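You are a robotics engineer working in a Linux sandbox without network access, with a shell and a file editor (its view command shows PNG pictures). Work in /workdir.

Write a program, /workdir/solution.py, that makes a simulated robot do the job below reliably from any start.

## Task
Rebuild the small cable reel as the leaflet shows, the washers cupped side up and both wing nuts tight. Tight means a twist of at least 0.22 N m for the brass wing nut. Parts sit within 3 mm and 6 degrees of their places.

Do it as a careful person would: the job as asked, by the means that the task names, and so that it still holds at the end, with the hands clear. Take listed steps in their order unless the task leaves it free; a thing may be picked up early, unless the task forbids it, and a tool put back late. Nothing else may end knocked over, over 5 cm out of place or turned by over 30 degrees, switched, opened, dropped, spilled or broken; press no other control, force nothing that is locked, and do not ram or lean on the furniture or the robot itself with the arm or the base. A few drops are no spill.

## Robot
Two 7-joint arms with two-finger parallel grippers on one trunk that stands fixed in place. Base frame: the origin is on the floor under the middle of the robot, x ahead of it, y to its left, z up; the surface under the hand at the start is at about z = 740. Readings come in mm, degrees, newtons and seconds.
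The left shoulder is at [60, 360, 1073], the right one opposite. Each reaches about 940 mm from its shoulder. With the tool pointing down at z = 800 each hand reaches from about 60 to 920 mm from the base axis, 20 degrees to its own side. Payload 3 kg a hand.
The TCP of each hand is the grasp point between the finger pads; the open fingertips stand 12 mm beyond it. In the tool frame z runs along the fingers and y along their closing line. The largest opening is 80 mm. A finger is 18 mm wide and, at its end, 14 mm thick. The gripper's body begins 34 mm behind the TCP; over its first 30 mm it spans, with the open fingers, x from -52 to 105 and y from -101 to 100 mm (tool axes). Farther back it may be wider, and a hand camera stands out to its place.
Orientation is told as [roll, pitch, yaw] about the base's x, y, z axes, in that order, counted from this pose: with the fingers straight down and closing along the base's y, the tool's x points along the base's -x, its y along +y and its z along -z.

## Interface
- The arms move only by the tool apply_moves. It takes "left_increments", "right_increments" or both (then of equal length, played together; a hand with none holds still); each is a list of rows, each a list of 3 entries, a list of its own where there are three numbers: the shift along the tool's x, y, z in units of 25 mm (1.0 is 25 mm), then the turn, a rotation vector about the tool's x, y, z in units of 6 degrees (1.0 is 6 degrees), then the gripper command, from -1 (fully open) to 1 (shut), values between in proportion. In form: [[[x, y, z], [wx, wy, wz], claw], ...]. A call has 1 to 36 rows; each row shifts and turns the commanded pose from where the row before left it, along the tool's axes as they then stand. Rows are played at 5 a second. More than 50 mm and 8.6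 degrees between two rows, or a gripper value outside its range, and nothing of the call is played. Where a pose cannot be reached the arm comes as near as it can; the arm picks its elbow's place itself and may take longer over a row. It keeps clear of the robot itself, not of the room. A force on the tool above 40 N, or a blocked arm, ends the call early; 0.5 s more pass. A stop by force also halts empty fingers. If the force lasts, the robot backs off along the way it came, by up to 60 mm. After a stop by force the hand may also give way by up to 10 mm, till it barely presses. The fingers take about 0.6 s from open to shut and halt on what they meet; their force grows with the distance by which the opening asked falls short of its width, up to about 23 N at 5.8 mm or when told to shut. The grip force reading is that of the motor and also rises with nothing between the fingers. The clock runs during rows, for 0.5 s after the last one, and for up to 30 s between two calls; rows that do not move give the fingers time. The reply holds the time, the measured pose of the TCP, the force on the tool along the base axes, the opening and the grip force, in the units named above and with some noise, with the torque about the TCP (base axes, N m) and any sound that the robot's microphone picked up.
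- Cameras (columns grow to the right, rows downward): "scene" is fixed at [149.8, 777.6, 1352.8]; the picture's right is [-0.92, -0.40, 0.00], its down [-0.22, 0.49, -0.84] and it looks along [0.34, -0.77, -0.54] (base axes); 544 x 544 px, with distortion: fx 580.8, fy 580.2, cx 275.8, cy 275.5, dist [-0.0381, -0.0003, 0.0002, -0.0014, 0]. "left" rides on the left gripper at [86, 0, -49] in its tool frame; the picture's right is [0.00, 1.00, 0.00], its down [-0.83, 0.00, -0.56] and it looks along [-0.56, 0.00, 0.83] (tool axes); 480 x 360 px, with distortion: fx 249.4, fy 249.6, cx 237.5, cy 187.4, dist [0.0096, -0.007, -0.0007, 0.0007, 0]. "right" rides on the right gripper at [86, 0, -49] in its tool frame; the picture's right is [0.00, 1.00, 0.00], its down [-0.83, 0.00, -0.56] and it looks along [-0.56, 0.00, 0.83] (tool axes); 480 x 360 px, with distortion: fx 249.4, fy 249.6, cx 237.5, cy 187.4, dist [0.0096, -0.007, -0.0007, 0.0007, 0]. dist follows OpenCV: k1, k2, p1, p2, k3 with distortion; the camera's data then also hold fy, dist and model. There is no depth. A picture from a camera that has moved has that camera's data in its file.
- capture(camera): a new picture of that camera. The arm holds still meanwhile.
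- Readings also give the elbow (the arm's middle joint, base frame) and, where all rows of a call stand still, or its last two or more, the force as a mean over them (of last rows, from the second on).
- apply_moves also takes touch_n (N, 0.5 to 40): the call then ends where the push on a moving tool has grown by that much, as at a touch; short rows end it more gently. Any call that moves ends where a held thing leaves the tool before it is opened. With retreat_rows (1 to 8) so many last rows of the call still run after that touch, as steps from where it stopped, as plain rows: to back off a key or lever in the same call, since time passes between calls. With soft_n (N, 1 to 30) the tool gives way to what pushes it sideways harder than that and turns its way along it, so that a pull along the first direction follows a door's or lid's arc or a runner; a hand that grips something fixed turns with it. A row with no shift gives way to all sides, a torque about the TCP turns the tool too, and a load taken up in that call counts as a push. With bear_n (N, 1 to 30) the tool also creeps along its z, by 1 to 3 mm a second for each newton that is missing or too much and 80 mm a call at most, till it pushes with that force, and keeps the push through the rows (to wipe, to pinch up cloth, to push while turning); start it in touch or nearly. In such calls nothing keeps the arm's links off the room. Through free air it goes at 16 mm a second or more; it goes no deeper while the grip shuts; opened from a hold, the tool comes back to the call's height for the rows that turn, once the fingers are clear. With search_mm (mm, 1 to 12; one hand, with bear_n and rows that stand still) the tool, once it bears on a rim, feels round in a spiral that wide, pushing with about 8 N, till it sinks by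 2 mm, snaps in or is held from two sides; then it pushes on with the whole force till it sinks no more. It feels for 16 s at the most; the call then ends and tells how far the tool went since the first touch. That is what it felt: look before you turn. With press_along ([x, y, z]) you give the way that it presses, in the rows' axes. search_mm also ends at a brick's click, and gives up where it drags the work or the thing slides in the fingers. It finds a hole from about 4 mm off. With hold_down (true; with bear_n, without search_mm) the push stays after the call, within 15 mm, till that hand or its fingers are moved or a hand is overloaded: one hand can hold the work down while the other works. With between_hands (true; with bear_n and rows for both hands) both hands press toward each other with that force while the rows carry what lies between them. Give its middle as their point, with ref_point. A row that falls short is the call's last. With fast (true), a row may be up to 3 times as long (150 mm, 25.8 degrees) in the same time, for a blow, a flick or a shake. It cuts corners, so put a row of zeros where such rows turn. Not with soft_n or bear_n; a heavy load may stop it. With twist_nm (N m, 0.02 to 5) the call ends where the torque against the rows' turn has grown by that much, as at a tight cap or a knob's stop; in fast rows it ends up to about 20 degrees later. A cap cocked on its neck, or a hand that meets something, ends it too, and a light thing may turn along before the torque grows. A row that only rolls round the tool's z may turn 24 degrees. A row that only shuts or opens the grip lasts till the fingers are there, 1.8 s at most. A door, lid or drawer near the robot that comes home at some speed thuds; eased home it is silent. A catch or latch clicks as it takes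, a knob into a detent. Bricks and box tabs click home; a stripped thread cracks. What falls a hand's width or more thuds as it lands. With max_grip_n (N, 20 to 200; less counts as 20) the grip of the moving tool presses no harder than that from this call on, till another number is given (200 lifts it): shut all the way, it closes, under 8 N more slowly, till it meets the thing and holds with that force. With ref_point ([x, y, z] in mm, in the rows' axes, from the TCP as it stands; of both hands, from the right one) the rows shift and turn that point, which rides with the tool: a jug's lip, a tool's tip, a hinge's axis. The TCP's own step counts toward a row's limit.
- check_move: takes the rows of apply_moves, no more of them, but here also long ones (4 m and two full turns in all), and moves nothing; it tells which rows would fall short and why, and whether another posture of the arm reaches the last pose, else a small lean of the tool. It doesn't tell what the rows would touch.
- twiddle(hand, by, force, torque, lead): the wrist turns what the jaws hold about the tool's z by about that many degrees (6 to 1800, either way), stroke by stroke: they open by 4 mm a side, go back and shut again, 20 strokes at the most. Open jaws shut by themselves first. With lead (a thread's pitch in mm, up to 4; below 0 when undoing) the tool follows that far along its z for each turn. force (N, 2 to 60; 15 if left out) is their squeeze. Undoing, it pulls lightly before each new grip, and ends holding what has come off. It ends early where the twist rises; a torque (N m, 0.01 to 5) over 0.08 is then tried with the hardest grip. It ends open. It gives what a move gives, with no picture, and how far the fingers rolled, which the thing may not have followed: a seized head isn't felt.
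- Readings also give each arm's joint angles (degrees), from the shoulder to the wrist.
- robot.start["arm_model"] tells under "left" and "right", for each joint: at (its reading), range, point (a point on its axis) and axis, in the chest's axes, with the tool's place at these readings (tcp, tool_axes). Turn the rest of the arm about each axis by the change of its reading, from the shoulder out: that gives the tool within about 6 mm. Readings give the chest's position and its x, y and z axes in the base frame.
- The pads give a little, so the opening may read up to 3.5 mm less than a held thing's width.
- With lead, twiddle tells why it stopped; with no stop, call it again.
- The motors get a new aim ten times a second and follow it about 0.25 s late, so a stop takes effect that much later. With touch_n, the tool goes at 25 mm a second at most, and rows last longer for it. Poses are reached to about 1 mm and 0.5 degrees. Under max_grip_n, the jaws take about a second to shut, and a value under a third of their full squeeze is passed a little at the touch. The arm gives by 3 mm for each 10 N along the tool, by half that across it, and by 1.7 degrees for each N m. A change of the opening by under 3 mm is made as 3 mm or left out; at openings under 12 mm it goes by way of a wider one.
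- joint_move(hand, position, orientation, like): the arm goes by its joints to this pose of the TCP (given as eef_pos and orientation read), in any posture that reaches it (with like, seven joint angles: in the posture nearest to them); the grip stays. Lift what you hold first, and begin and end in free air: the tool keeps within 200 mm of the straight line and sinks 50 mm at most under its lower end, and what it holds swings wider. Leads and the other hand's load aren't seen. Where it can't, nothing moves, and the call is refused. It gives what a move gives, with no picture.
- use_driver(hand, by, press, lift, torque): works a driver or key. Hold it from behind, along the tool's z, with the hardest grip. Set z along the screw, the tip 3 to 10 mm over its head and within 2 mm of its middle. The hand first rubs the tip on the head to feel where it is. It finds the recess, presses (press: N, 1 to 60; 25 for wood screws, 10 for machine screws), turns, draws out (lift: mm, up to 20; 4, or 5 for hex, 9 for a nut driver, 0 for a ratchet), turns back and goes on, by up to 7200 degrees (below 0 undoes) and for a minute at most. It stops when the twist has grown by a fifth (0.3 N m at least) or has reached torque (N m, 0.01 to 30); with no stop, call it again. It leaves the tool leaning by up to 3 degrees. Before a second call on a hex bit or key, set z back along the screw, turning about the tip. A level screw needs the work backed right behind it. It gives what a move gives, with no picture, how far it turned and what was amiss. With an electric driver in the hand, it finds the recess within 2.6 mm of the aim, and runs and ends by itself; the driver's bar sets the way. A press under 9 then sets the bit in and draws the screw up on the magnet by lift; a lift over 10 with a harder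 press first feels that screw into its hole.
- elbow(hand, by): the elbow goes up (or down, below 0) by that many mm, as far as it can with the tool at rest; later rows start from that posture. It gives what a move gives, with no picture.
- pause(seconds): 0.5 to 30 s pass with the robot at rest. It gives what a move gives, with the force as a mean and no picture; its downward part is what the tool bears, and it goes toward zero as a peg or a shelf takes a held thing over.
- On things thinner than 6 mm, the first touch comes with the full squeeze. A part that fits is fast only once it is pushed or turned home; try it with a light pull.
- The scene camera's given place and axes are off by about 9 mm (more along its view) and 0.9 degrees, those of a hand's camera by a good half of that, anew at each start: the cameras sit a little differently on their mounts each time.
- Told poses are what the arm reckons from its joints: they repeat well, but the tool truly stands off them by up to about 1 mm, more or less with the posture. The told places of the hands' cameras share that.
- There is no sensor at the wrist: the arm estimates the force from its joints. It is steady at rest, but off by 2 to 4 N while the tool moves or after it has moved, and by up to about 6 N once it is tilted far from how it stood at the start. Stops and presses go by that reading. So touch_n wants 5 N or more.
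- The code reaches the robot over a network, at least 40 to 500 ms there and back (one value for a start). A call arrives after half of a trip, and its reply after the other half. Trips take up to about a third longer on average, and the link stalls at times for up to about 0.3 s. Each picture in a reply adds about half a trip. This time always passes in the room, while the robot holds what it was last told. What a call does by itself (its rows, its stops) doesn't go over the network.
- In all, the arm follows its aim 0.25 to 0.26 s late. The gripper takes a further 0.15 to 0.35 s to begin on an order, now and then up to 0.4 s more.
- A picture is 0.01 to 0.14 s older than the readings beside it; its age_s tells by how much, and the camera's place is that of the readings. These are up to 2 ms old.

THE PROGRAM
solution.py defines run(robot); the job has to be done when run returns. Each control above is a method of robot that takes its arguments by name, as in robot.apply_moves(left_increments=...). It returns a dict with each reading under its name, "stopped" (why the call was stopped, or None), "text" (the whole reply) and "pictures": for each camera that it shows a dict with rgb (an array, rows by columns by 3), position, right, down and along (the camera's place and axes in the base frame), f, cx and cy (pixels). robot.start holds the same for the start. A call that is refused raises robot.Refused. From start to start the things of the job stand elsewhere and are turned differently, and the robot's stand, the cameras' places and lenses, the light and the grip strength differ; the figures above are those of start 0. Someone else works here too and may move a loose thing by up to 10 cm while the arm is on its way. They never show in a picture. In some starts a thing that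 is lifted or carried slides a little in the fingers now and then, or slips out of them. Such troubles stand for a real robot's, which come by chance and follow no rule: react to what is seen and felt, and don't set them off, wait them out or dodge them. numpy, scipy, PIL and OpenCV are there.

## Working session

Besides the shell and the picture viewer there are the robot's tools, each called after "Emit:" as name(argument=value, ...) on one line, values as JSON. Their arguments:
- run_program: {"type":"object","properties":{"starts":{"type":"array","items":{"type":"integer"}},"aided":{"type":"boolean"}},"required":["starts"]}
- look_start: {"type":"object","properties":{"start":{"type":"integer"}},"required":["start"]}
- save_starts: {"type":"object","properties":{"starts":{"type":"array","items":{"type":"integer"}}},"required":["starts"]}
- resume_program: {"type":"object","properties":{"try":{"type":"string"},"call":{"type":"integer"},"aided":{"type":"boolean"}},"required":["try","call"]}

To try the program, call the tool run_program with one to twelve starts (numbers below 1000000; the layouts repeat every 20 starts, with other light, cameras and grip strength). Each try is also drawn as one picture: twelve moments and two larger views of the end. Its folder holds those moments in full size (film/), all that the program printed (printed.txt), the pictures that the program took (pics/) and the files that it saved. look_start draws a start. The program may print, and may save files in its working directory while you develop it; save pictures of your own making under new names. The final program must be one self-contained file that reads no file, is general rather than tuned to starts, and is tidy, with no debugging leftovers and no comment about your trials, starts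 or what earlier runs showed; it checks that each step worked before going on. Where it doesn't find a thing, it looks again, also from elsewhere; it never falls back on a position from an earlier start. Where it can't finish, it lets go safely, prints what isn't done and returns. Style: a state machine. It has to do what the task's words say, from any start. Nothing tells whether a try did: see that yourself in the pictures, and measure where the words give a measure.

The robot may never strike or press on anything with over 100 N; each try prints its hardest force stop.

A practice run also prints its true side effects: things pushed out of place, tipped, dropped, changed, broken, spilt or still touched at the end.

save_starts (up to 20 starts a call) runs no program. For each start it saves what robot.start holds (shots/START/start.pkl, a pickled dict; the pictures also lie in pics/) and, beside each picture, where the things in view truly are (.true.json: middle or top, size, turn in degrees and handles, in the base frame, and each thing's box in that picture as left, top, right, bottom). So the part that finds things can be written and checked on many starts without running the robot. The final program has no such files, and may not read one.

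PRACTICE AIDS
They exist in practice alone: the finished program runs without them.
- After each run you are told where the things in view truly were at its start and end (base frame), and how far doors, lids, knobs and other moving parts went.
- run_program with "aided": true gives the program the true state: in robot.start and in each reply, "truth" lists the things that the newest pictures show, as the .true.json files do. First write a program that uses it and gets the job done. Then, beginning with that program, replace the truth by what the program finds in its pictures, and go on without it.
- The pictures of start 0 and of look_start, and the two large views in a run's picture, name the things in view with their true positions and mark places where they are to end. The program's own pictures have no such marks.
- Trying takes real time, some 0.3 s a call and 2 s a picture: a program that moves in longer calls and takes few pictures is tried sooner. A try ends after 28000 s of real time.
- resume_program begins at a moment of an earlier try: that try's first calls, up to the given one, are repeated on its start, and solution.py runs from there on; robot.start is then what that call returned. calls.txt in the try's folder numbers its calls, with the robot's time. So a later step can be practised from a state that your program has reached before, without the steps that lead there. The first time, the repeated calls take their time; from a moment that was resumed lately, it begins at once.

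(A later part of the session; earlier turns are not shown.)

```bash
cd /workdir; cat src/d_job.py src/e_staves.py
```

```text
# ---------------------------------------------------------------- the job

BASE_FACE = TABLE + BASE_HEIGHT
BOARD_FACE = TABLE + BOARD_HEIGHT
LOOSE_FACE = TABLE + STAND_HEIGHT + FLANGE_THICKNESS
REEL_HEIGHT = STAVE_BODY + FLANGE_THICKNESS
STAVE_LIFT = BOLT_LENGTH + TENON_LENGTH + 18.0
CLEAR_HEIGHT = BASE_FACE + BOLT_LENGTH + 45.0
TURNING_HEIGHT = CLEAR_HEIGHT + 70.0
TOP_TRAVEL = BASE_FACE + BOLT_LENGTH + FLANGE_THICKNESS + 20.0
NUT_SEAT = BOLT_LENGTH - 15.4
RIM_REACH = math.sqrt(FLANGE_RADIUS ** 2 - 40.0 ** 2)
# Between upright fingers a flange slides down and between steeply leaning ones up, so those leans cost more.
RIM_LEANS = {0: 60.0, 8: 0.0, 16: 8.0, 24: 100.0}
ARM_STIFFNESS = vec(13.0, 13.0, 2.7)
THREAD_LEAD = 1.25
SNUG_TWIST, TIGHT_TWIST, FIRM_TWIST = 0.13, 0.22, 0.40
STEEPEST_PITCH, SCREWING_REACH, MOST_SLIDE = 56.0, 770.0, 35.0
CAMERA_FREEDOM = (6, 6, 6, 1, 1, 1)
REST = {"left": Pose((480, 340, 1020), TOOL_DOWN), "right": Pose((510, -340, 1010), TOOL_DOWN)}
LOOKOUTS = {"left": [(550, 170), (600, 0), (550, 330), (720, 150), (420, 50)],
            "right": [(550, -270), (700, -270), (430, -300), (550, -100)]}
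RACK_LOOKOUTS = [(550, 300), (700, 280), (430, 280), (550, 420), (550, 170)]
SEARCH = np.array([radius * toward(angle) for radius, step in ((0.0, 360), (0.9, 90), (1.7, 45)) for angle in range(0, 360, step)])


def between(a, b):
    return Pose((a.pos + b.pos) / 2, yaw=a.yaw + wrap(b.yaw - a.yaw) / 2)


def upright_pitch(axis):
    """The hand's pitch at which this axis, given in the tool's frame, points up."""
    return math.degrees(math.atan2(axis[0], -axis[2]))


def rim_grip(direction, lean, sink):
    """The pose, on a flange, of an open hand whose fingers lie against the rim and reach that far under it."""
    axes = tool_axes((0, -lean, direction + 180))
    return Pose(RIM_REACH * toward(direction) - FLANGE_THICKNESS * UP - axes @ (-FINGER_WIDTH / 2, 0, FINGERTIP - sink), axes)


class Job:
    """The state machine: each state is a method that gives the name of the next one."""

    def __init__(self, robot):
        self.link = Link(robot)
        self.left, self.right = Hand(self.link, "left"), Hand(self.link, "right")
        self.base = self.home = self.top = self.rack = self.tray = self.stand = self.pair = self.leaflet_foot = None
        self.stock, self.filled, self.top_on = [], [], False
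        self.covered_places, self.covered_slots, self.searches = [], [], 0
        self.washers_on, self.nuts_on, self.nuts_tight = [], [], []
        self.held = self.errand = self.fallen = None
        self.width, self.place, self.beside, self.idle_twists = 0.0, None, [], [0.0]

    # ------------------------------------------------------------ shared means

    def lookouts(self, hand, first=None):
        for x, y in ([] if first is None else [first[:2]]) + LOOKOUTS[hand.side]:
            yield hand.look_at(vec(x, y, TABLE), 436, 0, 20)

    def rest(self, hand):
        hand.travel(REST[hand.side], CLEAR_HEIGHT + 60)

    def relief(self, *others):
        """All that is known to stand on the table, and behind it a slope where the leaflet leans."""
        solids = [disc(self.base.pos, FLANGE_RADIUS + 1), *others]
        solids += [disc(self.reel.pos if self.top_on else self.top.pos, FLANGE_RADIUS + 1)]
        solids += [disc(self.bolt_tip(k), 5.0) for k in (0, 1)]
        solids += [disc(self.washer_seat(k).pos, WASHER_RADIUS + 1) for k in self.washers_on]
        solids += [disc(self.bolt_tip(k) + 13 * UP, NUT_SPAN / 2 + 1) for k in self.nuts_on]
        staves = [slot_pose(self.base, k) for k in self.filled if not self.top_on] + [rack_poses(self.rack)[k] for k in self.stock]
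        solids += [slab(stave, 7.5, 24.5, STAVE_BODY + TENON_LENGTH) for stave in staves]
        solids += [slab(self.rack, 151, 111)] + [slab(self.rack @ Pose((x, 0, 0)), 18, 103, RACK_HEIGHT) for x in (-60, 60)]
        if self.tray:
            solids += [slab(self.tray, 151.5, 111.5), disc(self.stand_top, STAND_RADIUS + 1.5)]
            solids += [disc(self.tray.out(top), radius) for top, radius in PEGS]
        behind = max(self.leaflet_foot, max(solid[:, 0].max() for solid in solids) + 15.0)
        solids += [slab(Pose((behind + 120.0, self.base.pos[1], TABLE)), 120.0 - 0.5 * rise, 360.0, rise + 20.0) for rise in range(0, 200, 20)]
        return Relief(solids)

    @property
    def reel(self):
        """Where the top flange belongs."""
        return self.base.raised(REEL_HEIGHT)

    @property
    def stand_top(self):
        return self.tray.out((STAND_PLACE, 0, STAND_HEIGHT - BOARD_HEIGHT))

    def bolt_tip(self, number):
        return bolt_pose(self.base, number).pos + BOLT_LENGTH * UP

    def grip(self, hand, thing, width, errand):
        """Shuts the fingers on the thing; errand is the state that is to carry it on."""
        hand.open_to(0)
        if not width - 5.0 < hand.gap < width + 2.5:
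            raise Trouble(f"the fingers are {hand.gap:.0f} mm apart, not {width:.0f} mm")
        self.held, self.width, self.errand = hand.tool.inverse() @ thing, width, errand

    def sight_held(self, view, model, freedom, least_share, blocks=()):
        """Corrects the thing's place in the fingers, where it may have slid down; False if it does not show."""
        guesses = [(view.tool @ self.held).raised(-slide) for slide in (0, 3, 6, 9, 12)]
        thing, share = best_fit(model, [view], guesses, freedom, (4, 2, 1.5), blocks)
        dbg("  held seen", guesses[0].into(thing.pos), rotvec_of(guesses[0].axes.T @ thing.axes), round(share, 2))
        if share > least_share:
            self.held = view.tool.inverse() @ thing
        return share > least_share

    def release(self, hand, extra=10.0):
        hand.open_to(self.width + extra)
        self.held = None

    def back_off(self, hand):
        """Lifts the hand clear; unless it still carries something, it opens first. An arm that was at its limits takes an easy posture."""
        was_stuck, hand.is_stuck = hand.is_stuck, False
        hand.play(hand.still(3))
        if self.held is None or hand.gap < 3.0:
            self.held = None
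            hand.open_to(hand.gap + 14.0)
        hand.rise(TURNING_HEIGHT, 15)
        if was_stuck:
            hand.unwind(hand.aim)
        if self.held is None:
            hand.set_gap(80)

    def slip_over(self, hand, pose_at, above, enough, below, force, spread=1.0):
        """Lowers the held thing from above to below; where it meets an edge before it is low enough, tries beside that place.

        The thing creeps up in the fingers with each touch, so a later try has to get clearly lower than those before it.
        """
        low_enough = pose_at(enough).pos[2]
        for offset in spread * SEARCH:
            hand.steer(pose_at(above).shifted(offset))
            hand.feel(pose_at(below).shifted(offset), 1.5, force)
            dbg("  off", hand.true_pos - pose_at(below).pos)
            if hand.gap < self.width - 5.0:
                raise Trouble("the part has left the fingers")
            if hand.true_pos[2] < low_enough:
                return
            low_enough = min(low_enough, hand.true_pos[2] - 3.0)
            hand.go(hand.aim.at(pose_at(above).pos[2]))
        raise Trouble("the part does not slip into its place")

    def locate_reel(self, hand):
        """Finds the reel anew; gives a view of it from straight above, or past the stave that the hand holds."""
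        rise, model = (REEL_HEIGHT, Flange()) if self.top_on else (0.0, OpenReel(self.filled))
        blind = self.held is not None and not self.top_on
        for distance, aside in ((330, 180), (330, 150), (440, 200), (330, 180)):
            face, yaw = self.base.raised(rise), hand.steep_yaw(self.base.pos)
            leftward = toward(wrap(yaw, 180) + 90)
            view = hand.look_at(face.pos + blind * aside * leftward, distance - rise / 2, yaw, 4, TURNING_HEIGHT + 50 * blind)
            seen = find_flange(view, face, 260.0, model, stave_blocks(view.tool @ self.held) if blind else ())
            dbg("  reel located", seen and (seen.pos - face.pos, wrap(seen.yaw - face.yaw)))
            if seen:
                self.base = seen.at(self.base.pos[2])
                if norm(self.base.pos[:2] - face.pos[:2]) < 25.0:
                    return view
        raise Trouble("the reel is not to be seen")

    # ------------------------------------------------------------ first look

    def calibrate(self, hand, flange, first_view, stations):
        """Corrects the place and the colours of the hand's camera, from several views of a flange."""
        bearing = hand.bearing(flange.pos)
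        views = [first_view] + [hand.look_at(flange.pos, distance, bearing + yaw, slant) for yaw, slant, distance in stations]
        flange = agree(views, flange)
        flange, share = fit(Flange(), views, flange, (20, 20, 10, 0, 0, 10), (10, 6, 3, 2, 1.5), camera_freedom=CAMERA_FREEDOM)
        if share < 0.55:
            hand.camera_fix = np.zeros(6)
            raise Trouble(f"the views of the {hand.side} camera do not agree")
        ring = disc(flange.pos, 82.0)
        grey = np.array([np.median([views[-1].sample(views[-1].log[..., c], ring)]) for c in range(3)], np.float32)
        hand.colour_cast = hand.colour_cast + grey - grey.mean()
        return flange, views

    def locate_top(self):
        """The loose flange, on its stand or off it, and the view that shows it."""
        for view in self.lookouts(self.right, self.top and self.top.pos):
            for height in (LOOSE_FACE, BOARD_FACE + FLANGE_THICKNESS):
                top = find_flange(view, Pose((600, -250, height)), 420.0)
                if top and top.pos[1] < (self.base.pos[1] if self.base else 0.0) - 120.0:
                    return top, view
        raise Trouble("the loose flange is not to be seen")

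    def find_top(self):
        top, view = self.locate_top()
        top, views = self.calibrate(self.right, top, view, ((-30, 15, 240), (30, 42, 260), (140, 22, 230)))
        top = along_holes(views[1:], top)
        self.top, share = fit(Flange(holes=True), views, top, (20, 20, 10, 0, 0, 10), (2, 1.5), camera_freedom=CAMERA_FREEDOM)
        dbg("top", self.top.pos, self.top.yaw, share, self.right.camera_fix, self.right.colour_cast)
        self.stand = self.top.pos
        self.rest(self.right)
        return "find_base"

    def find_base(self):
        for view in self.lookouts(self.left):
            base = find_flange(view, Pose((600, 50, BASE_FACE)), 420.0)
            if base and norm(base.pos - self.top.pos) > 150.0:
                break
        else:
            raise Trouble("the bolted flange is not to be seen")
        base, views = self.calibrate(self.left, base, view, ((-140, 22, 260), (-20, 42, 290), (30, 15, 270)))
        base = along_bolts(views[1:], base)
        self.base, share = fit(Flange(), views, base, (20, 20, 10, 0, 0, 10), (2, 1.5), bolt_blocks(base), CAMERA_FREEDOM)
        self.home = self.base.pos
        self.leaflet_foot = max(bare_until(view, at_height(self.base.pos + (175, 0, 0), TABLE)) for view in views)
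        dbg("base", self.leaflet_foot - self.base.pos[0], self.base.pos, self.base.yaw, share, self.left.camera_fix)
        return "find_rack"

    # ------------------------------------------------------------ staves

    def find_rack(self):
        self.left.set_gap(80)
        for x, y in ([self.rack.pos[:2]] if self.rack else []) + RACK_LOOKOUTS:
            middle = vec(x, y, self.base.pos[2] - BASE_HEIGHT + BOARD_HEIGHT)
            view = self.left.look_at(middle, 400, 0, 20)
            rack = find_board(view, middle, 300.0)
            if rack and norm(rack.pos - middle) > 90.0:
                view = self.left.look_at(rack.pos, 400, 0, 20)
                rack = find_board(view, rack.pos, 300.0)
            if rack and rack.pos[1] > self.base.pos[1]:
                self.rack = rack
                break
        else:
            raise Trouble("the stave board is not to be seen")
        self.stock = [k for k, place in enumerate(rack_poses(rack)) if is_taken(view, place)]
        self.covered_places = [k for k, place in enumerate(rack_poses(rack)) if k not in self.stock and is_covered(view, place, self.rack_blocks())]
        dbg("rack", self.rack.pos, self.rack.yaw, self.stock, self.filled, self.covered_places, self.covered_slots)
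        if len(self.stock) + len(self.filled) < 6:
            return "find_stave"
        self.covered_slots = []
        return "take_stave"

    def check_staves(self):
        """Takes stock after a setback. A stave on which the fingers have shut further has slid down to its tenon."""
        self.back_off(self.left)
        if self.held and self.left.gap < self.width - 5.0:
            self.held, self.width = self.held.shifted((0, 0, FINGERTIP)), self.left.gap + 1.0
        before = self.base
        view = self.locate_reel(self.left)
        if self.held:
            errand, self.errand = self.errand, "rack_stave" if self.errand == "set_stave" else "set_down"
            return errand
        if norm(self.base.pos - before.pos) > 8.0 or abs(wrap(self.base.yaw - before.yaw)) > 8.0:
            self.base = along_bolts(self.views_around(self.base.pos, 420), self.base)
        self.filled = [k for k in range(6) if is_taken(view, slot_pose(self.base, k), bolt_blocks(self.base))]
        self.covered_slots = [k for k in range(6) if k not in self.filled and is_covered(view, slot_pose(self.base, k), self.reel_blocks())]
        dbg("  filled", self.filled)
        return "take_top" if len(self.filled) == 6 else "find_rack"

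    @property
    def open_slots(self):
        return [k for k in range(6) if k not in self.filled + self.covered_slots]

    @property
    def next_slot(self):
        return slot_pose(self.base, self.open_slots[0])

    def reel_blocks(self):
        return bolt_blocks(self.base) + [b for k in self.filled for b in stave_blocks(slot_pose(self.base, k))]

    def rack_blocks(self, but=None):
        return [b for k in self.stock if k != but for b in stave_blocks(rack_poses(self.rack)[k])]

    def plan_stave(self, stave):
        """The stave's pose, turned as suits best, and the tool's pose on it."""
        plans = []
        for yaw, bother in ((180, 0), (0, 12)):
            for pitch in (0, -8, 8, -15, 15):
                place = (0, 0, STAVE_BODY + 15.0) if pitch else (4.5, 0, STAVE_BODY)
                grip = Pose(place, tool_axes((0, pitch, yaw)))
                for turned in (stave, stave.turned(180)):
                    ends = [end @ grip for end in (turned, self.next_slot)]
                    cost = bother + 1.5 * abs(pitch) + sum(self.left.strain(end, end.raised(STAVE_LIFT)) for end in ends)
                    plans.append((cost + 0.03 * abs(wrap((turned @ grip).yaw - 180)), turned, grip))
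        return min(plans, key=lambda plan: plan[0])[1:]

    def take_stave(self):
        hand, places = self.left, rack_poses(self.rack)
        number = min(self.stock, key=lambda k: norm(places[k].pos - self.base.pos))
        stave, grip = self.plan_stave(places[number])
        width = TENON_WIDTH if grip.pos[2] > STAVE_BODY + 5 else STAVE_WIDTH
        hand.set_gap(width + 9)
        hand.travel((stave @ grip).raised(50), CLEAR_HEIGHT)
        seen, share = fit(Stave(True), [hand.look()], stave, (3, 3, 0.7, 0, 0, 0.5), (8, 4, 2, 1.5), self.rack_blocks(but=number))
        dbg("  stave seen", stave.into(seen.pos), round(wrap(seen.yaw - stave.yaw), 2), round(share, 2))
        if share < 0.45:
            raise Trouble("the stave is not where it was")
        hand.steer((seen @ grip).raised(26))
        if not hand.feel(seen @ grip, 5.0):
            raise Trouble("the fingers met something beside the stave")
        self.grip(hand, seen, width, "set_stave")
        self.stock.remove(number)
        hand.go(hand.aim.raised(16), step=8)
        return "set_stave"

    def sight_base(self, view):
        model = Flange([k for k in range(6) if k not in self.filled])
        base, share = fit(model, [view], self.base, (6, 6, 0.5, 0, 0, 4), (5, 3, 2, 1.5), self.reel_blocks() + stave_blocks(view.tool @ self.held))
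        dbg("  base seen", base.pos - self.base.pos, round(base.yaw - self.base.yaw, 2), round(share, 2))
        if share < 0.5:
            raise Trouble("the reel is not where it was")
        self.base = base

    def set_stave(self):
        hand = self.left

        def seat(rise):
            return self.next_slot.raised(rise) @ self.held.inverse()

        hand.travel(seat(STAVE_LIFT), seat(STAVE_LIFT).pos[2])
        for rise in (TENON_LENGTH + 16, TENON_LENGTH + 9):
            view = hand.look()
            self.sight_base(view)
            self.sight_held(view, Stave(False), (0.5, 0.5, 2, 0.2, 0.3, 0.2), 0.3, self.reel_blocks())
            hand.go(seat(0).at(hand.pos[2]), seat(rise), step=25)
        self.slip_over(hand, seat, TENON_LENGTH + 7.0, TENON_LENGTH - 3.0, -4.0, 10.0, 2.0)
        dbg("  short", hand.true_pos[2] - seat(0).pos[2])
        self.release(hand, 8.0)
        hand.go(hand.aim.raised(60), step=20)
        seen, share = fit(Stave(True), [hand.look()], self.next_slot, (2, 2, 3, 2, 2, 3), (4, 2, 1.5))
        dbg("  placed seen", self.next_slot.into(seen.pos), rotvec_of(self.next_slot.axes.T @ seen.axes), round(share, 2))
        if share < 0.4 or norm(seen.pos - self.next_slot.pos) > 4.0:
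            raise Trouble("the stave does not stand in its slot")
        self.filled.append(self.open_slots[0])
        return "take_stave" if self.stock and self.open_slots else "check_staves"

    # ------------------------------------------------------------ a stave that has fallen

    def views_around(self, point, distance):
        hand = self.left
        stations = ((hand.steep_yaw(point), 8), (hand.bearing(point) - 80, 25), (hand.bearing(point) + 10, 25))
        return [hand.look_at(point, distance, yaw, slant, max(hand.pos[2], CLEAR_HEIGHT)) for yaw, slant in stations]

    def stave_sightings(self, blocks, shift):
        """Poses in which a loose stave may show, each with its likeness; the places looked at are shifted that far ahead."""
        relief = self.relief()
        covered = [slot_pose(self.base, k) for k in self.covered_slots] + [rack_poses(self.rack)[k] for k in self.covered_places]
        for part in (0.5, 1.3, -0.3):
            x, y, _ = self.base.pos + part * (self.rack.pos - self.base.pos)
            middle = vec(np.clip(x + shift, 380.0, 780.0), max(y, -70.0), BOARD_FACE)
            views = self.views_around(middle, 420)
            yield from fit_loose_staves(views, resting_guesses(views, relief, middle, 290.0, RESTING, blocks), blocks)[:2]
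            for slot in (slot for slot in covered if norm(slot.pos - middle) < 260.0):
                yield from fit_loose_staves(views, leaning_guesses(views, slot), blocks)[:1]
            yield from fit_loose_staves(views, resting_guesses(views, relief, middle, 290.0, PROPPED, blocks), blocks)[:2]

    def find_stave(self):
        """Looks for a stave that is neither in the reel nor in the rack. After a vain search it looks from elsewhere, and at fainter signs."""
        shift, least_likeness = (0.0, -110.0, 110.0)[self.searches % 3], max(0.58, 0.7 - 0.04 * self.searches)
        self.searches += 1
        blocks, mistaken = self.reel_blocks() + self.rack_blocks(), []
        for stave, likeness in self.stave_sightings(blocks, shift):
            dbg("  fallen?", stave.pos, stave.tilt, likeness)
            if likeness < least_likeness or any(norm(stave.pos - pos) < 6.0 for pos in mistaken):
                continue
            views = self.views_around(stave.pos, 250)
            self.fallen, likeness = fit_loose_staves(views, nearby_guesses(views, stave), blocks)[0]
            dbg("  fallen", self.fallen.pos, self.fallen.tilt, likeness)
            if likeness > 0.76:
                distances = {k: norm((rack_poses(self.rack)[k].pos - self.fallen.pos)[:2]) for k in self.covered_places}
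                self.covered_places = [k for k in distances if distances[k] > min(60.0, *distances.values())]
                self.searches = 0
                return "fetch_stave"
            mistaken.append(stave.pos)
        if self.stock and self.open_slots:
            return "take_stave"
        raise Trouble("a stave is missing")

    def rack_plans(self, held, width, relief, upright):
        """Ways to put the stave on the rack with the hand on it like this: cost, and the stave's pose there.

        It is stood in a free slot or else laid on a rail of the empty rack, where the hand gets at it better.
        """
        slots = [rack_poses(self.rack)[k].turned(flip) for k in range(6) if k not in self.stock + self.covered_places for flip in (0, 180)]
        for seat in slots if upright else [self.rack @ bed for bed in RACK_BEDS if not self.stock]:
            tool = seat @ held.inverse()
            if tool.tilt > 100 and relief.room(tool, width, width + 14) > 3.0 and tool.backed(WRIST_BEHIND).pos[0] < self.rack.pos[0] + 120.0:
                yield self.left.strain(tool, tool.at(TURNING_HEIGHT)) + 0.2 * (180 - tool.tilt) + 0.05 * (not upright) * (seat.pos[0] - seat.pos[1]), seat

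    def fetch_plans(self, upright):
        """Ways to take the fallen stave such that it can be put on the rack: cost, tool pose, the stave's pose, width, and seat."""
        relief = self.relief()
        pitches, places = (range(-76, 77, 4), (28.0, 14.0)) if upright else (range(-100, 101, 10), (0.0, 14.0, 28.0))
        for flip, side, pitch, place in itertools.product((0, 180), range(0, 360, 90), pitches, places):
            stave = Pose(self.fallen.pos, self.fallen.axes @ turn(roll=flip))
            tips = stave @ Pose((0, 0, place), tool_axes((0, pitch, side)))
            width, lean = STAVE_THICKNESS if side % 180 else STAVE_WIDTH, 180 - tips.tilt
            depth = next((d for d in (3, 1.5, 0, -1.5) if lean < 42 and relief.room(tips.backed(FINGERTIP - d), width, width + 10) > 0.5), None)
            if depth is not None:
                tool, stave = tips.backed(FINGERTIP - depth), stave @ STAVE_MIDDLE.inverse()
                bother = self.left.strain(tool) + 0.3 * lean - 3 * depth + 0.2 * abs(place - places[0]) + 5 * (side % 180 > 0)
                for cost, seat in self.rack_plans(tool.inverse() @ stave, width, relief, upright):
                    yield cost + bother, tool, stave, width, seat

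    def fetch_stave(self):
        """A stave that is awkward to take waits till the rack is empty, unless it lies in the way."""
        hand = self.left
        hand.loosen()
        can_wait = self.stock and self.open_slots and norm(self.fallen.pos - self.base.pos) > FLANGE_RADIUS + 30.0
        plans = (plan for upright in (True, False) for plan in sorted(self.fetch_plans(upright), key=lambda plan: plan[0])[:24:2])
        for cost, tool, stave, width, seat in plans:
            put = seat @ stave.inverse() @ tool
            way = [hand.drawn_in(tool.at(TURNING_HEIGHT)), tool, *(hand.drawn_in(pose.at(TURNING_HEIGHT)) for pose in (tool, put)), put]
            if not (can_wait and cost > 40.0) and hand.reaches(*way):
                break
        else:
            return "take_stave" if can_wait else "drag_stave"
        dbg("  fetch", cost, tool.pos, hand.angles_for(tool), width, put.pos, hand.angles_for(put))
        hand.set_gap(width + 10)
        hand.travel(tool.raised(40), TURNING_HEIGHT)
        hand.steer(tool.raised(30))
        hand.sink(tool, 3.0, 6.0)
        dbg("  down", hand.true_pos - tool.pos)
        if hand.true_pos[2] > tool.pos[2] + 6.0:
            raise Trouble("the fingers met something beside the stave")
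        self.grip(hand, stave, width, "rack_stave")
        hand.go(hand.aim.raised(30), step=10)
        return "rack_stave"

    def rack_stave(self):
        hand, relief = self.left, self.relief()
        hand.loosen()
        plans = (plan for upright in (True, False) for plan in sorted(self.rack_plans(self.held, self.width, relief, upright), key=lambda plan: plan[0]))
        for _, place in plans:
            put = place @ self.held.inverse()
            if hand.reaches(hand.aim.at(TURNING_HEIGHT), hand.drawn_in(put.at(TURNING_HEIGHT)), put):
                break
        else:
            raise Trouble("the stave cannot be put on the rack")
        hand.travel(put.raised(TENON_LENGTH + 22), TURNING_HEIGHT)
        view = hand.look()
        guesses = [(view.tool @ self.held @ STAVE_MIDDLE).shifted(slide * way) for slide, way in ((0, UP), (-5, UP), (5, view.tool.axes[:, 2]))]
        seen, share = best_fit(LooseStave(2.0), [view], guesses, (2, 2, 2, 2, 2, 2), (8, 4, 2, 1.5))
        dbg("  held seen", guesses[0].into(seen.pos), rotvec_of(guesses[0].axes.T @ seen.axes), share)
        if share > 0.45:
            self.held = view.tool.inverse() @ seen @ STAVE_MIDDLE.inverse()
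        self.slip_over(hand, lambda rise: place.raised(rise) @ self.held.inverse(), TENON_LENGTH + 7.0, TENON_LENGTH - 5.0, -1.0, 8.0, 2.0)
        self.release(hand, 14.0)
        hand.go(hand.aim.raised(40), step=10)
        hand.rise(TURNING_HEIGHT)
        hand.loosen()
        return "find_rack"

    def drag_ways(self, relief):
        """The ten ways to draw the fallen stave that promise most: their worth, and the way. Drawn sideways over the reel, it would turn it."""
        points, ways = self.fallen.out(STAVE_POINTS), []
        outward = (self.fallen.pos - self.base.pos) * (norm((self.fallen.pos - self.base.pos)[:2]) < FLANGE_RADIUS)
        grips = [Pose(self.fallen.pos + 11 * UP, tool_axes((0, 0, heading(self.fallen.axes[:, 2]) + flip))) for flip in (0, 180)]
        for way in (length * toward(angle) for length in (35.0, 70.0, 110.0) for angle in range(0, 360, 15)):
            end, fall = self.fallen.pos + way, relief.above(points + way)
            room = max(relief.room(grip.shifted(way - fall * UP), STAVE_WIDTH, STAVE_WIDTH + 10) for grip in grips)
            bother = 0.01 * norm(way) + 0.01 * norm((end - self.rack.pos)[:2]) + max(0.0, NEAR_EDGE + 60.0 - end[0])
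            bother += 0.2 * abs(np.cross(outward, way)[2]) / norm(way)
            ways.append((3 * relief.freedom(points + UP, way) + min(2.0, room) - bother, way))
        return sorted(ways, key=lambda way: -way[0])[:10]

    def drag_plans(self):
        """Ways to draw the fallen stave for which the hand has room: cost, the tool's pose on it, and the way."""
        hand, relief = self.left, self.relief()
        ways, upper_face = self.drag_ways(relief), (STAVE_HALVES / np.maximum(np.abs(self.fallen.axes[2]), 1e-3)).min()
        for place, lean, yaw in itertools.product((0, -25, 25), (0, -20, 20, -35, 35), range(-120, 121, 20)):
            spot = self.fallen.out((0, 0, place)) + (upper_face + FINGER_WIDTH / 2 * toward(abs(lean))[1]) * UP
            tool = Pose(spot, tool_axes((0, lean, hand.easy_yaw(spot) + yaw))).backed(FINGERTIP)
            for worth, way in ways:
                room = min(relief.room(tool.shifted(part * way), 0.0) for part in (0, 0.25, 0.5, 0.75, 1))
                if room > 0.0:
                    yield 0.1 * hand.strain(tool, tool.shifted(way)) + 0.04 * abs(lean) + 0.06 * abs(place) - min(5.0, room) - worth, tool, way

    def drag_stave(self):
        """Draws a stave that cannot be taken as it lies, by the fingertips, to where it has more room."""
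        hand = self.left
        _, tool, way = min(self.drag_plans(), key=lambda plan: plan[0], default=(0, None, None))
        if tool is None:
            raise Trouble("the hand has no room to move the stave")
        dbg("  drag", _, way, tool.pos, hand.angles_for(tool), self.relief().room(tool, 0.0))
        hand.set_gap(0)
        hand.travel(tool.raised(20), TURNING_HEIGHT)
        hand.feel(tool.raised(-10), 3.0, 6.0)
        if hand.true_pos[2] > tool.pos[2] + 8.0:
            raise Trouble("the hand met something above the stave")
        hand.go(Pose(hand.true_pos - 2.0 * UP, tool.axes))
        hand.feel(hand.tool.shifted(way), 5.0, 15.0)
        return "check_staves"
```

```bash
cd /workdir; cat dev/hooks.py dev/main.py dev/slip.py dev/lg.sh; cat src/i_run.py
```

```text
import pickle as _pk
_log = open('log.txt', 'w')
def dbg(*a):
    print(*[round(float(x), 2) if isinstance(x, float) else x for x in a], file=_log, flush=True)
np.set_printoptions(precision=2, suppress=True, linewidth=200)
_call = Link.call
_n = [0]
def _logged(self, name, **a):
    r = _call(self, name, **a)
    _n[0] += 1
    if name == 'capture':
        pic = dict(r['pictures'][a['camera']])
        rd = {k: v for k, v in self.reading.items() if k not in ('pictures', 'arm_model', 'text')}
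        h = getattr(_job[0], a['camera'], None) if _job else None
        _pk.dump({'pic': pic, 'reading': rd, 'side': a['camera'], 'fix': h and h.camera_fix, 'cast': h and h.colour_cast, 'mount': h and (h.mount.pos, h.mount.axes)}, open(f'v{_n[0]:03d}.pkl', 'wb'))
        dbg(f'   #{_n[0]} capture {a["camera"]}')
        _watch(r)
    elif name != 'check_move':
        for s in ('left', 'right'):
            if f'{s}_increments' in a or a.get('hand') == s or name == 'pause':
                g = lambda k: self.reading[f'{s}_{k}']
                opt = {k: (np.round(v, 1).tolist() if isinstance(v, list) else v) for k, v in a.items() if 'increments' not in k}
                dbg(f'   #{_n[0]} t{self.reading["clock"]} {name[:5]} {s[0]} n{len(a.get(s + "_increments", []))} p{g("eef_pos")} o{g("orientation")} F{g("ft_force")} T{g("torque")} g{g("finger_gap")}/{g("grasp_force")} j{[round(x) for x in g("joint angles")]} e{[round(x) for x in g("elbow")]}'.replace(', ', ','), opt or '')
        for l in r['text'].split('\n'):
            if not l.startswith(('left_', 'right_', 'clock', 'chest', 'left joints allow', 'right joints allow', 'truth', 'head pan', 'stops so far')): dbg('      >>', l[:400])
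    return r
Link.call = _logged
_job = []
_known = []
def _watch(r):
    for t in r.get('truth') or []:
        c = np.array(t['centre']); same = [k for k in _known if k[0] == t['name'] and norm(k[1] - c) < 6]
        if same: same[0][1] = c
        else:
            _known.append([t['name'], c])
            if _n[0] > 0 and (c[2] < 815 or 'leaf' in t['name']): dbg('   NEW', _n[0], t['name'], c, t['yaw'], t['tilt'])
def truth(link, name):
    return [t for t in link.reading['truth'] if name in t['name']]
def _flat(x):
    if isinstance(x, Pose): return ('POSE', x.pos.tolist(), x.axes.tolist())
    if isinstance(x, np.ndarray): return ('ARR', x.tolist())
    if isinstance(x, (list, tuple)): return [_flat(y) for y in x]
    if isinstance(x, dict): return {k: _flat(y) for k, y in x.items()}
    if isinstance(x, (np.floating, np.integer, np.bool_)): return x.item()
    return x
def _unflat(x):
    if isinstance(x, tuple) and x[0] == 'POSE': return Pose(x[1], x[2])
    if isinstance(x, tuple) and x[0] == 'ARR': return np.array(x[1])
    if isinstance(x, list): return [_unflat(y) for y in x]
    if isinstance(x, dict): return {k: _unflat(y) for k, y in x.items()}
    return x
def _note(job, state):
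    dbg('STATE', state, 'after call', _n[0])
    d = {k: v for k, v in job.__dict__.items() if k not in ('link', 'left', 'right', 'pair')}
    hs = {s: {k: v for k, v in getattr(job, s).__dict__.items() if k != 'link'} for s in ('left', 'right')}
    open(f'state{_n[0]:03d}.txt', 'w').write(repr(_flat({'state': state, 'job': d, 'hands': hs, 'n': _n[0]})))
def _make(robot, saved):
    if not saved:
        _watch(robot.start); job = Job(robot); _job.append(job); return job, None
    saved = _unflat(saved)
    robot.start['pictures'] = {s: dict(position=[0, 0, 0], right=[1, 0, 0], down=[0, 1, 0], along=[0, 0, 1]) for s in ('left', 'right')}
    job = Job(robot); job.__dict__.update(saved['job'])
    for s in ('left', 'right'): getattr(job, s).__dict__.update(saved['hands'][s])
    _n[0] = saved['n']; _job.append(job)
    return job, saved['state']

def run(robot):
    import traceback
    job, state = _make(robot, SAVED)
    state, troubles = START_AT or state or "find_top", 0
    best, steps = 0, 0
    while state and state != STOP_AT and steps < MOST_STEPS_WITHOUT_PROGRESS and troubles <= MAX_TROUBLES:
        _note(job, state)
        try:
            state = getattr(job, state)()
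        except SETBACKS as t:
            if not isinstance(t, Trouble): dbg(traceback.format_exc()); print('BUG', repr(t))
            dbg('TROUBLE', state, t); print('TROUBLE', state, _n[0], str(t)[:80])
            troubles += 1
            state = next(check for check, states in AFTER_TROUBLE.items() if state in states)
        best, steps = max(best, job.progress), 0 if job.progress > best else steps + 1
    _note(job, state); print('END', state)
    if state and state != STOP_AT: job.left.look(); job.right.look(); job.give_up()
    if state is None: job.right.look_at(job.reel.pos, 200, 0, 40); job.rest(job.right)
START_AT = None
MAX_TROUBLES = 6
_inner = Link.call
_inj = dict(rng=None, left=2, state=None, fresh=False)
INJECT = INJECT_STATES
_note0 = _note
def _note(job, state):
    _inj['state'], _inj['fresh'] = state, True
    _note0(job, state)
def _slipping(self, name, **a):
    if _inj['rng'] is None:
        _inj['rng'] = np.random.default_rng(int(abs(np.asarray(self.reading['pictures']['left']['rgb'], float).sum())) if 'rgb' in self.reading['pictures']['left'] else 1)
    job, rng = _job[0] if _job else None, _inj['rng']
    key = next((k for k in a if k.endswith('increments')), None)
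    if name == 'apply_moves' and job and job.held and _inj['state'] in INJECT and _inj['fresh'] and len(a[key]) > 8 and _inj['left']:
        _inj['fresh'] = False
        if rng.random() < INJECT[_inj['state']]:
            _inj['left'] -= 1
            rows = a[key]; k = int(rng.integers(3, min(11, len(rows) - 3)))
            claw = 1 - (job.width + 8) / 40
            _inner(self, name, **{key: rows[:k] + [[r[0], r[1], claw] for r in rows[k:k + 4]]})
            r = dict(_inner(self, name, **{key: [[[0, 0, 0], [0, 0, 0], 1.0]]}))
            r['stopped'] = self.stopped = 'injected slip'
            return r
    return _inner(self, name, **a)
Link.call = _slipping
MAX_TROUBLES = 9
#!/bin/bash
# usage: lg.sh run [width] -> notes only
grep -vE "^   #|head pan|changed by as much|approached as far as the arm can: row 1$" /workdir/runs/$1/log.txt | cut -c1-${2:-170}

    # ------------------------------------------------------------ giving up

    @property
    def progress(self):
        return sum(map(bool, (self.top, self.base, self.top_on))) + sum(map(len, (self.filled, self.washers_on, self.nuts_on, self.nuts_tight)))

    def set_down(self):
        """Lowers whatever a hand still holds onto its board, and lets go there."""
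        if self.held:
            hand, spot = (self.right, self.stand_top) if self.top_on else (self.left, self.rack.pos)
            tool = Pose(spot + FINGERTIP * UP, tool_axes((0, 0, hand.easy_yaw(spot))))
            hand.travel(hand.drawn_in(tool.at(TURNING_HEIGHT)), TURNING_HEIGHT)
            hand.feel(tool)
            self.release(hand, 20.0)
        return "check_staves"

    def give_up(self):
        for step in (self.put_top_back, self.set_down, *(partial(move, hand) for move in (self.back_off, self.rest) for hand in (self.left, self.right))):
            with suppress(*SETBACKS):
                step()
        undone = [(6 - len(self.filled), "stave(s) to set"), (1 - self.top_on, "top flange to put on"), (2 - len(self.washers_on), "washer(s) to lay"),
                  (2 - len(self.nuts_tight), "wing nut(s) to tighten"), (1, "last check to pass")]
        print("Not done:", ", ".join(f"{count} {what}" for count, what in undone if count))


SETBACKS = (Trouble, ValueError, ArithmeticError, cv2.error)
AFTER_TROUBLE = {
    "find_top": ("find_top",),
    "find_base": ("find_base",),
    "check_staves": ("check_staves", "find_rack", "take_stave", "set_stave", "find_stave", "fetch_stave", "rack_stave", "drag_stave", "set_down"),
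    "check_top": ("check_top", "take_top", "set_top"),
    "check_small_parts": ("check_small_parts", "put_down", "find_washer", "take_washer", "set_washer", "tip_washer", "flip_washer",
                          "find_nut", "take_nut", "lay_nut", "stand_nut", "set_nut", "run_down", "tighten", "finish"),
}
MOST_STEPS_WITHOUT_PROGRESS = 45


def run(robot):
    job, state = Job(robot), "find_top"
    best, steps = 0, 0
    while state and steps < MOST_STEPS_WITHOUT_PROGRESS:
        try:
            state = getattr(job, state)()
        except SETBACKS as trouble:
            print(f"{state}: {trouble}")
            state = next(check for check, states in AFTER_TROUBLE.items() if state in states)
        best, steps = max(best, job.progress), 0 if job.progress > best else steps + 1
    if state:
        job.give_up()
```

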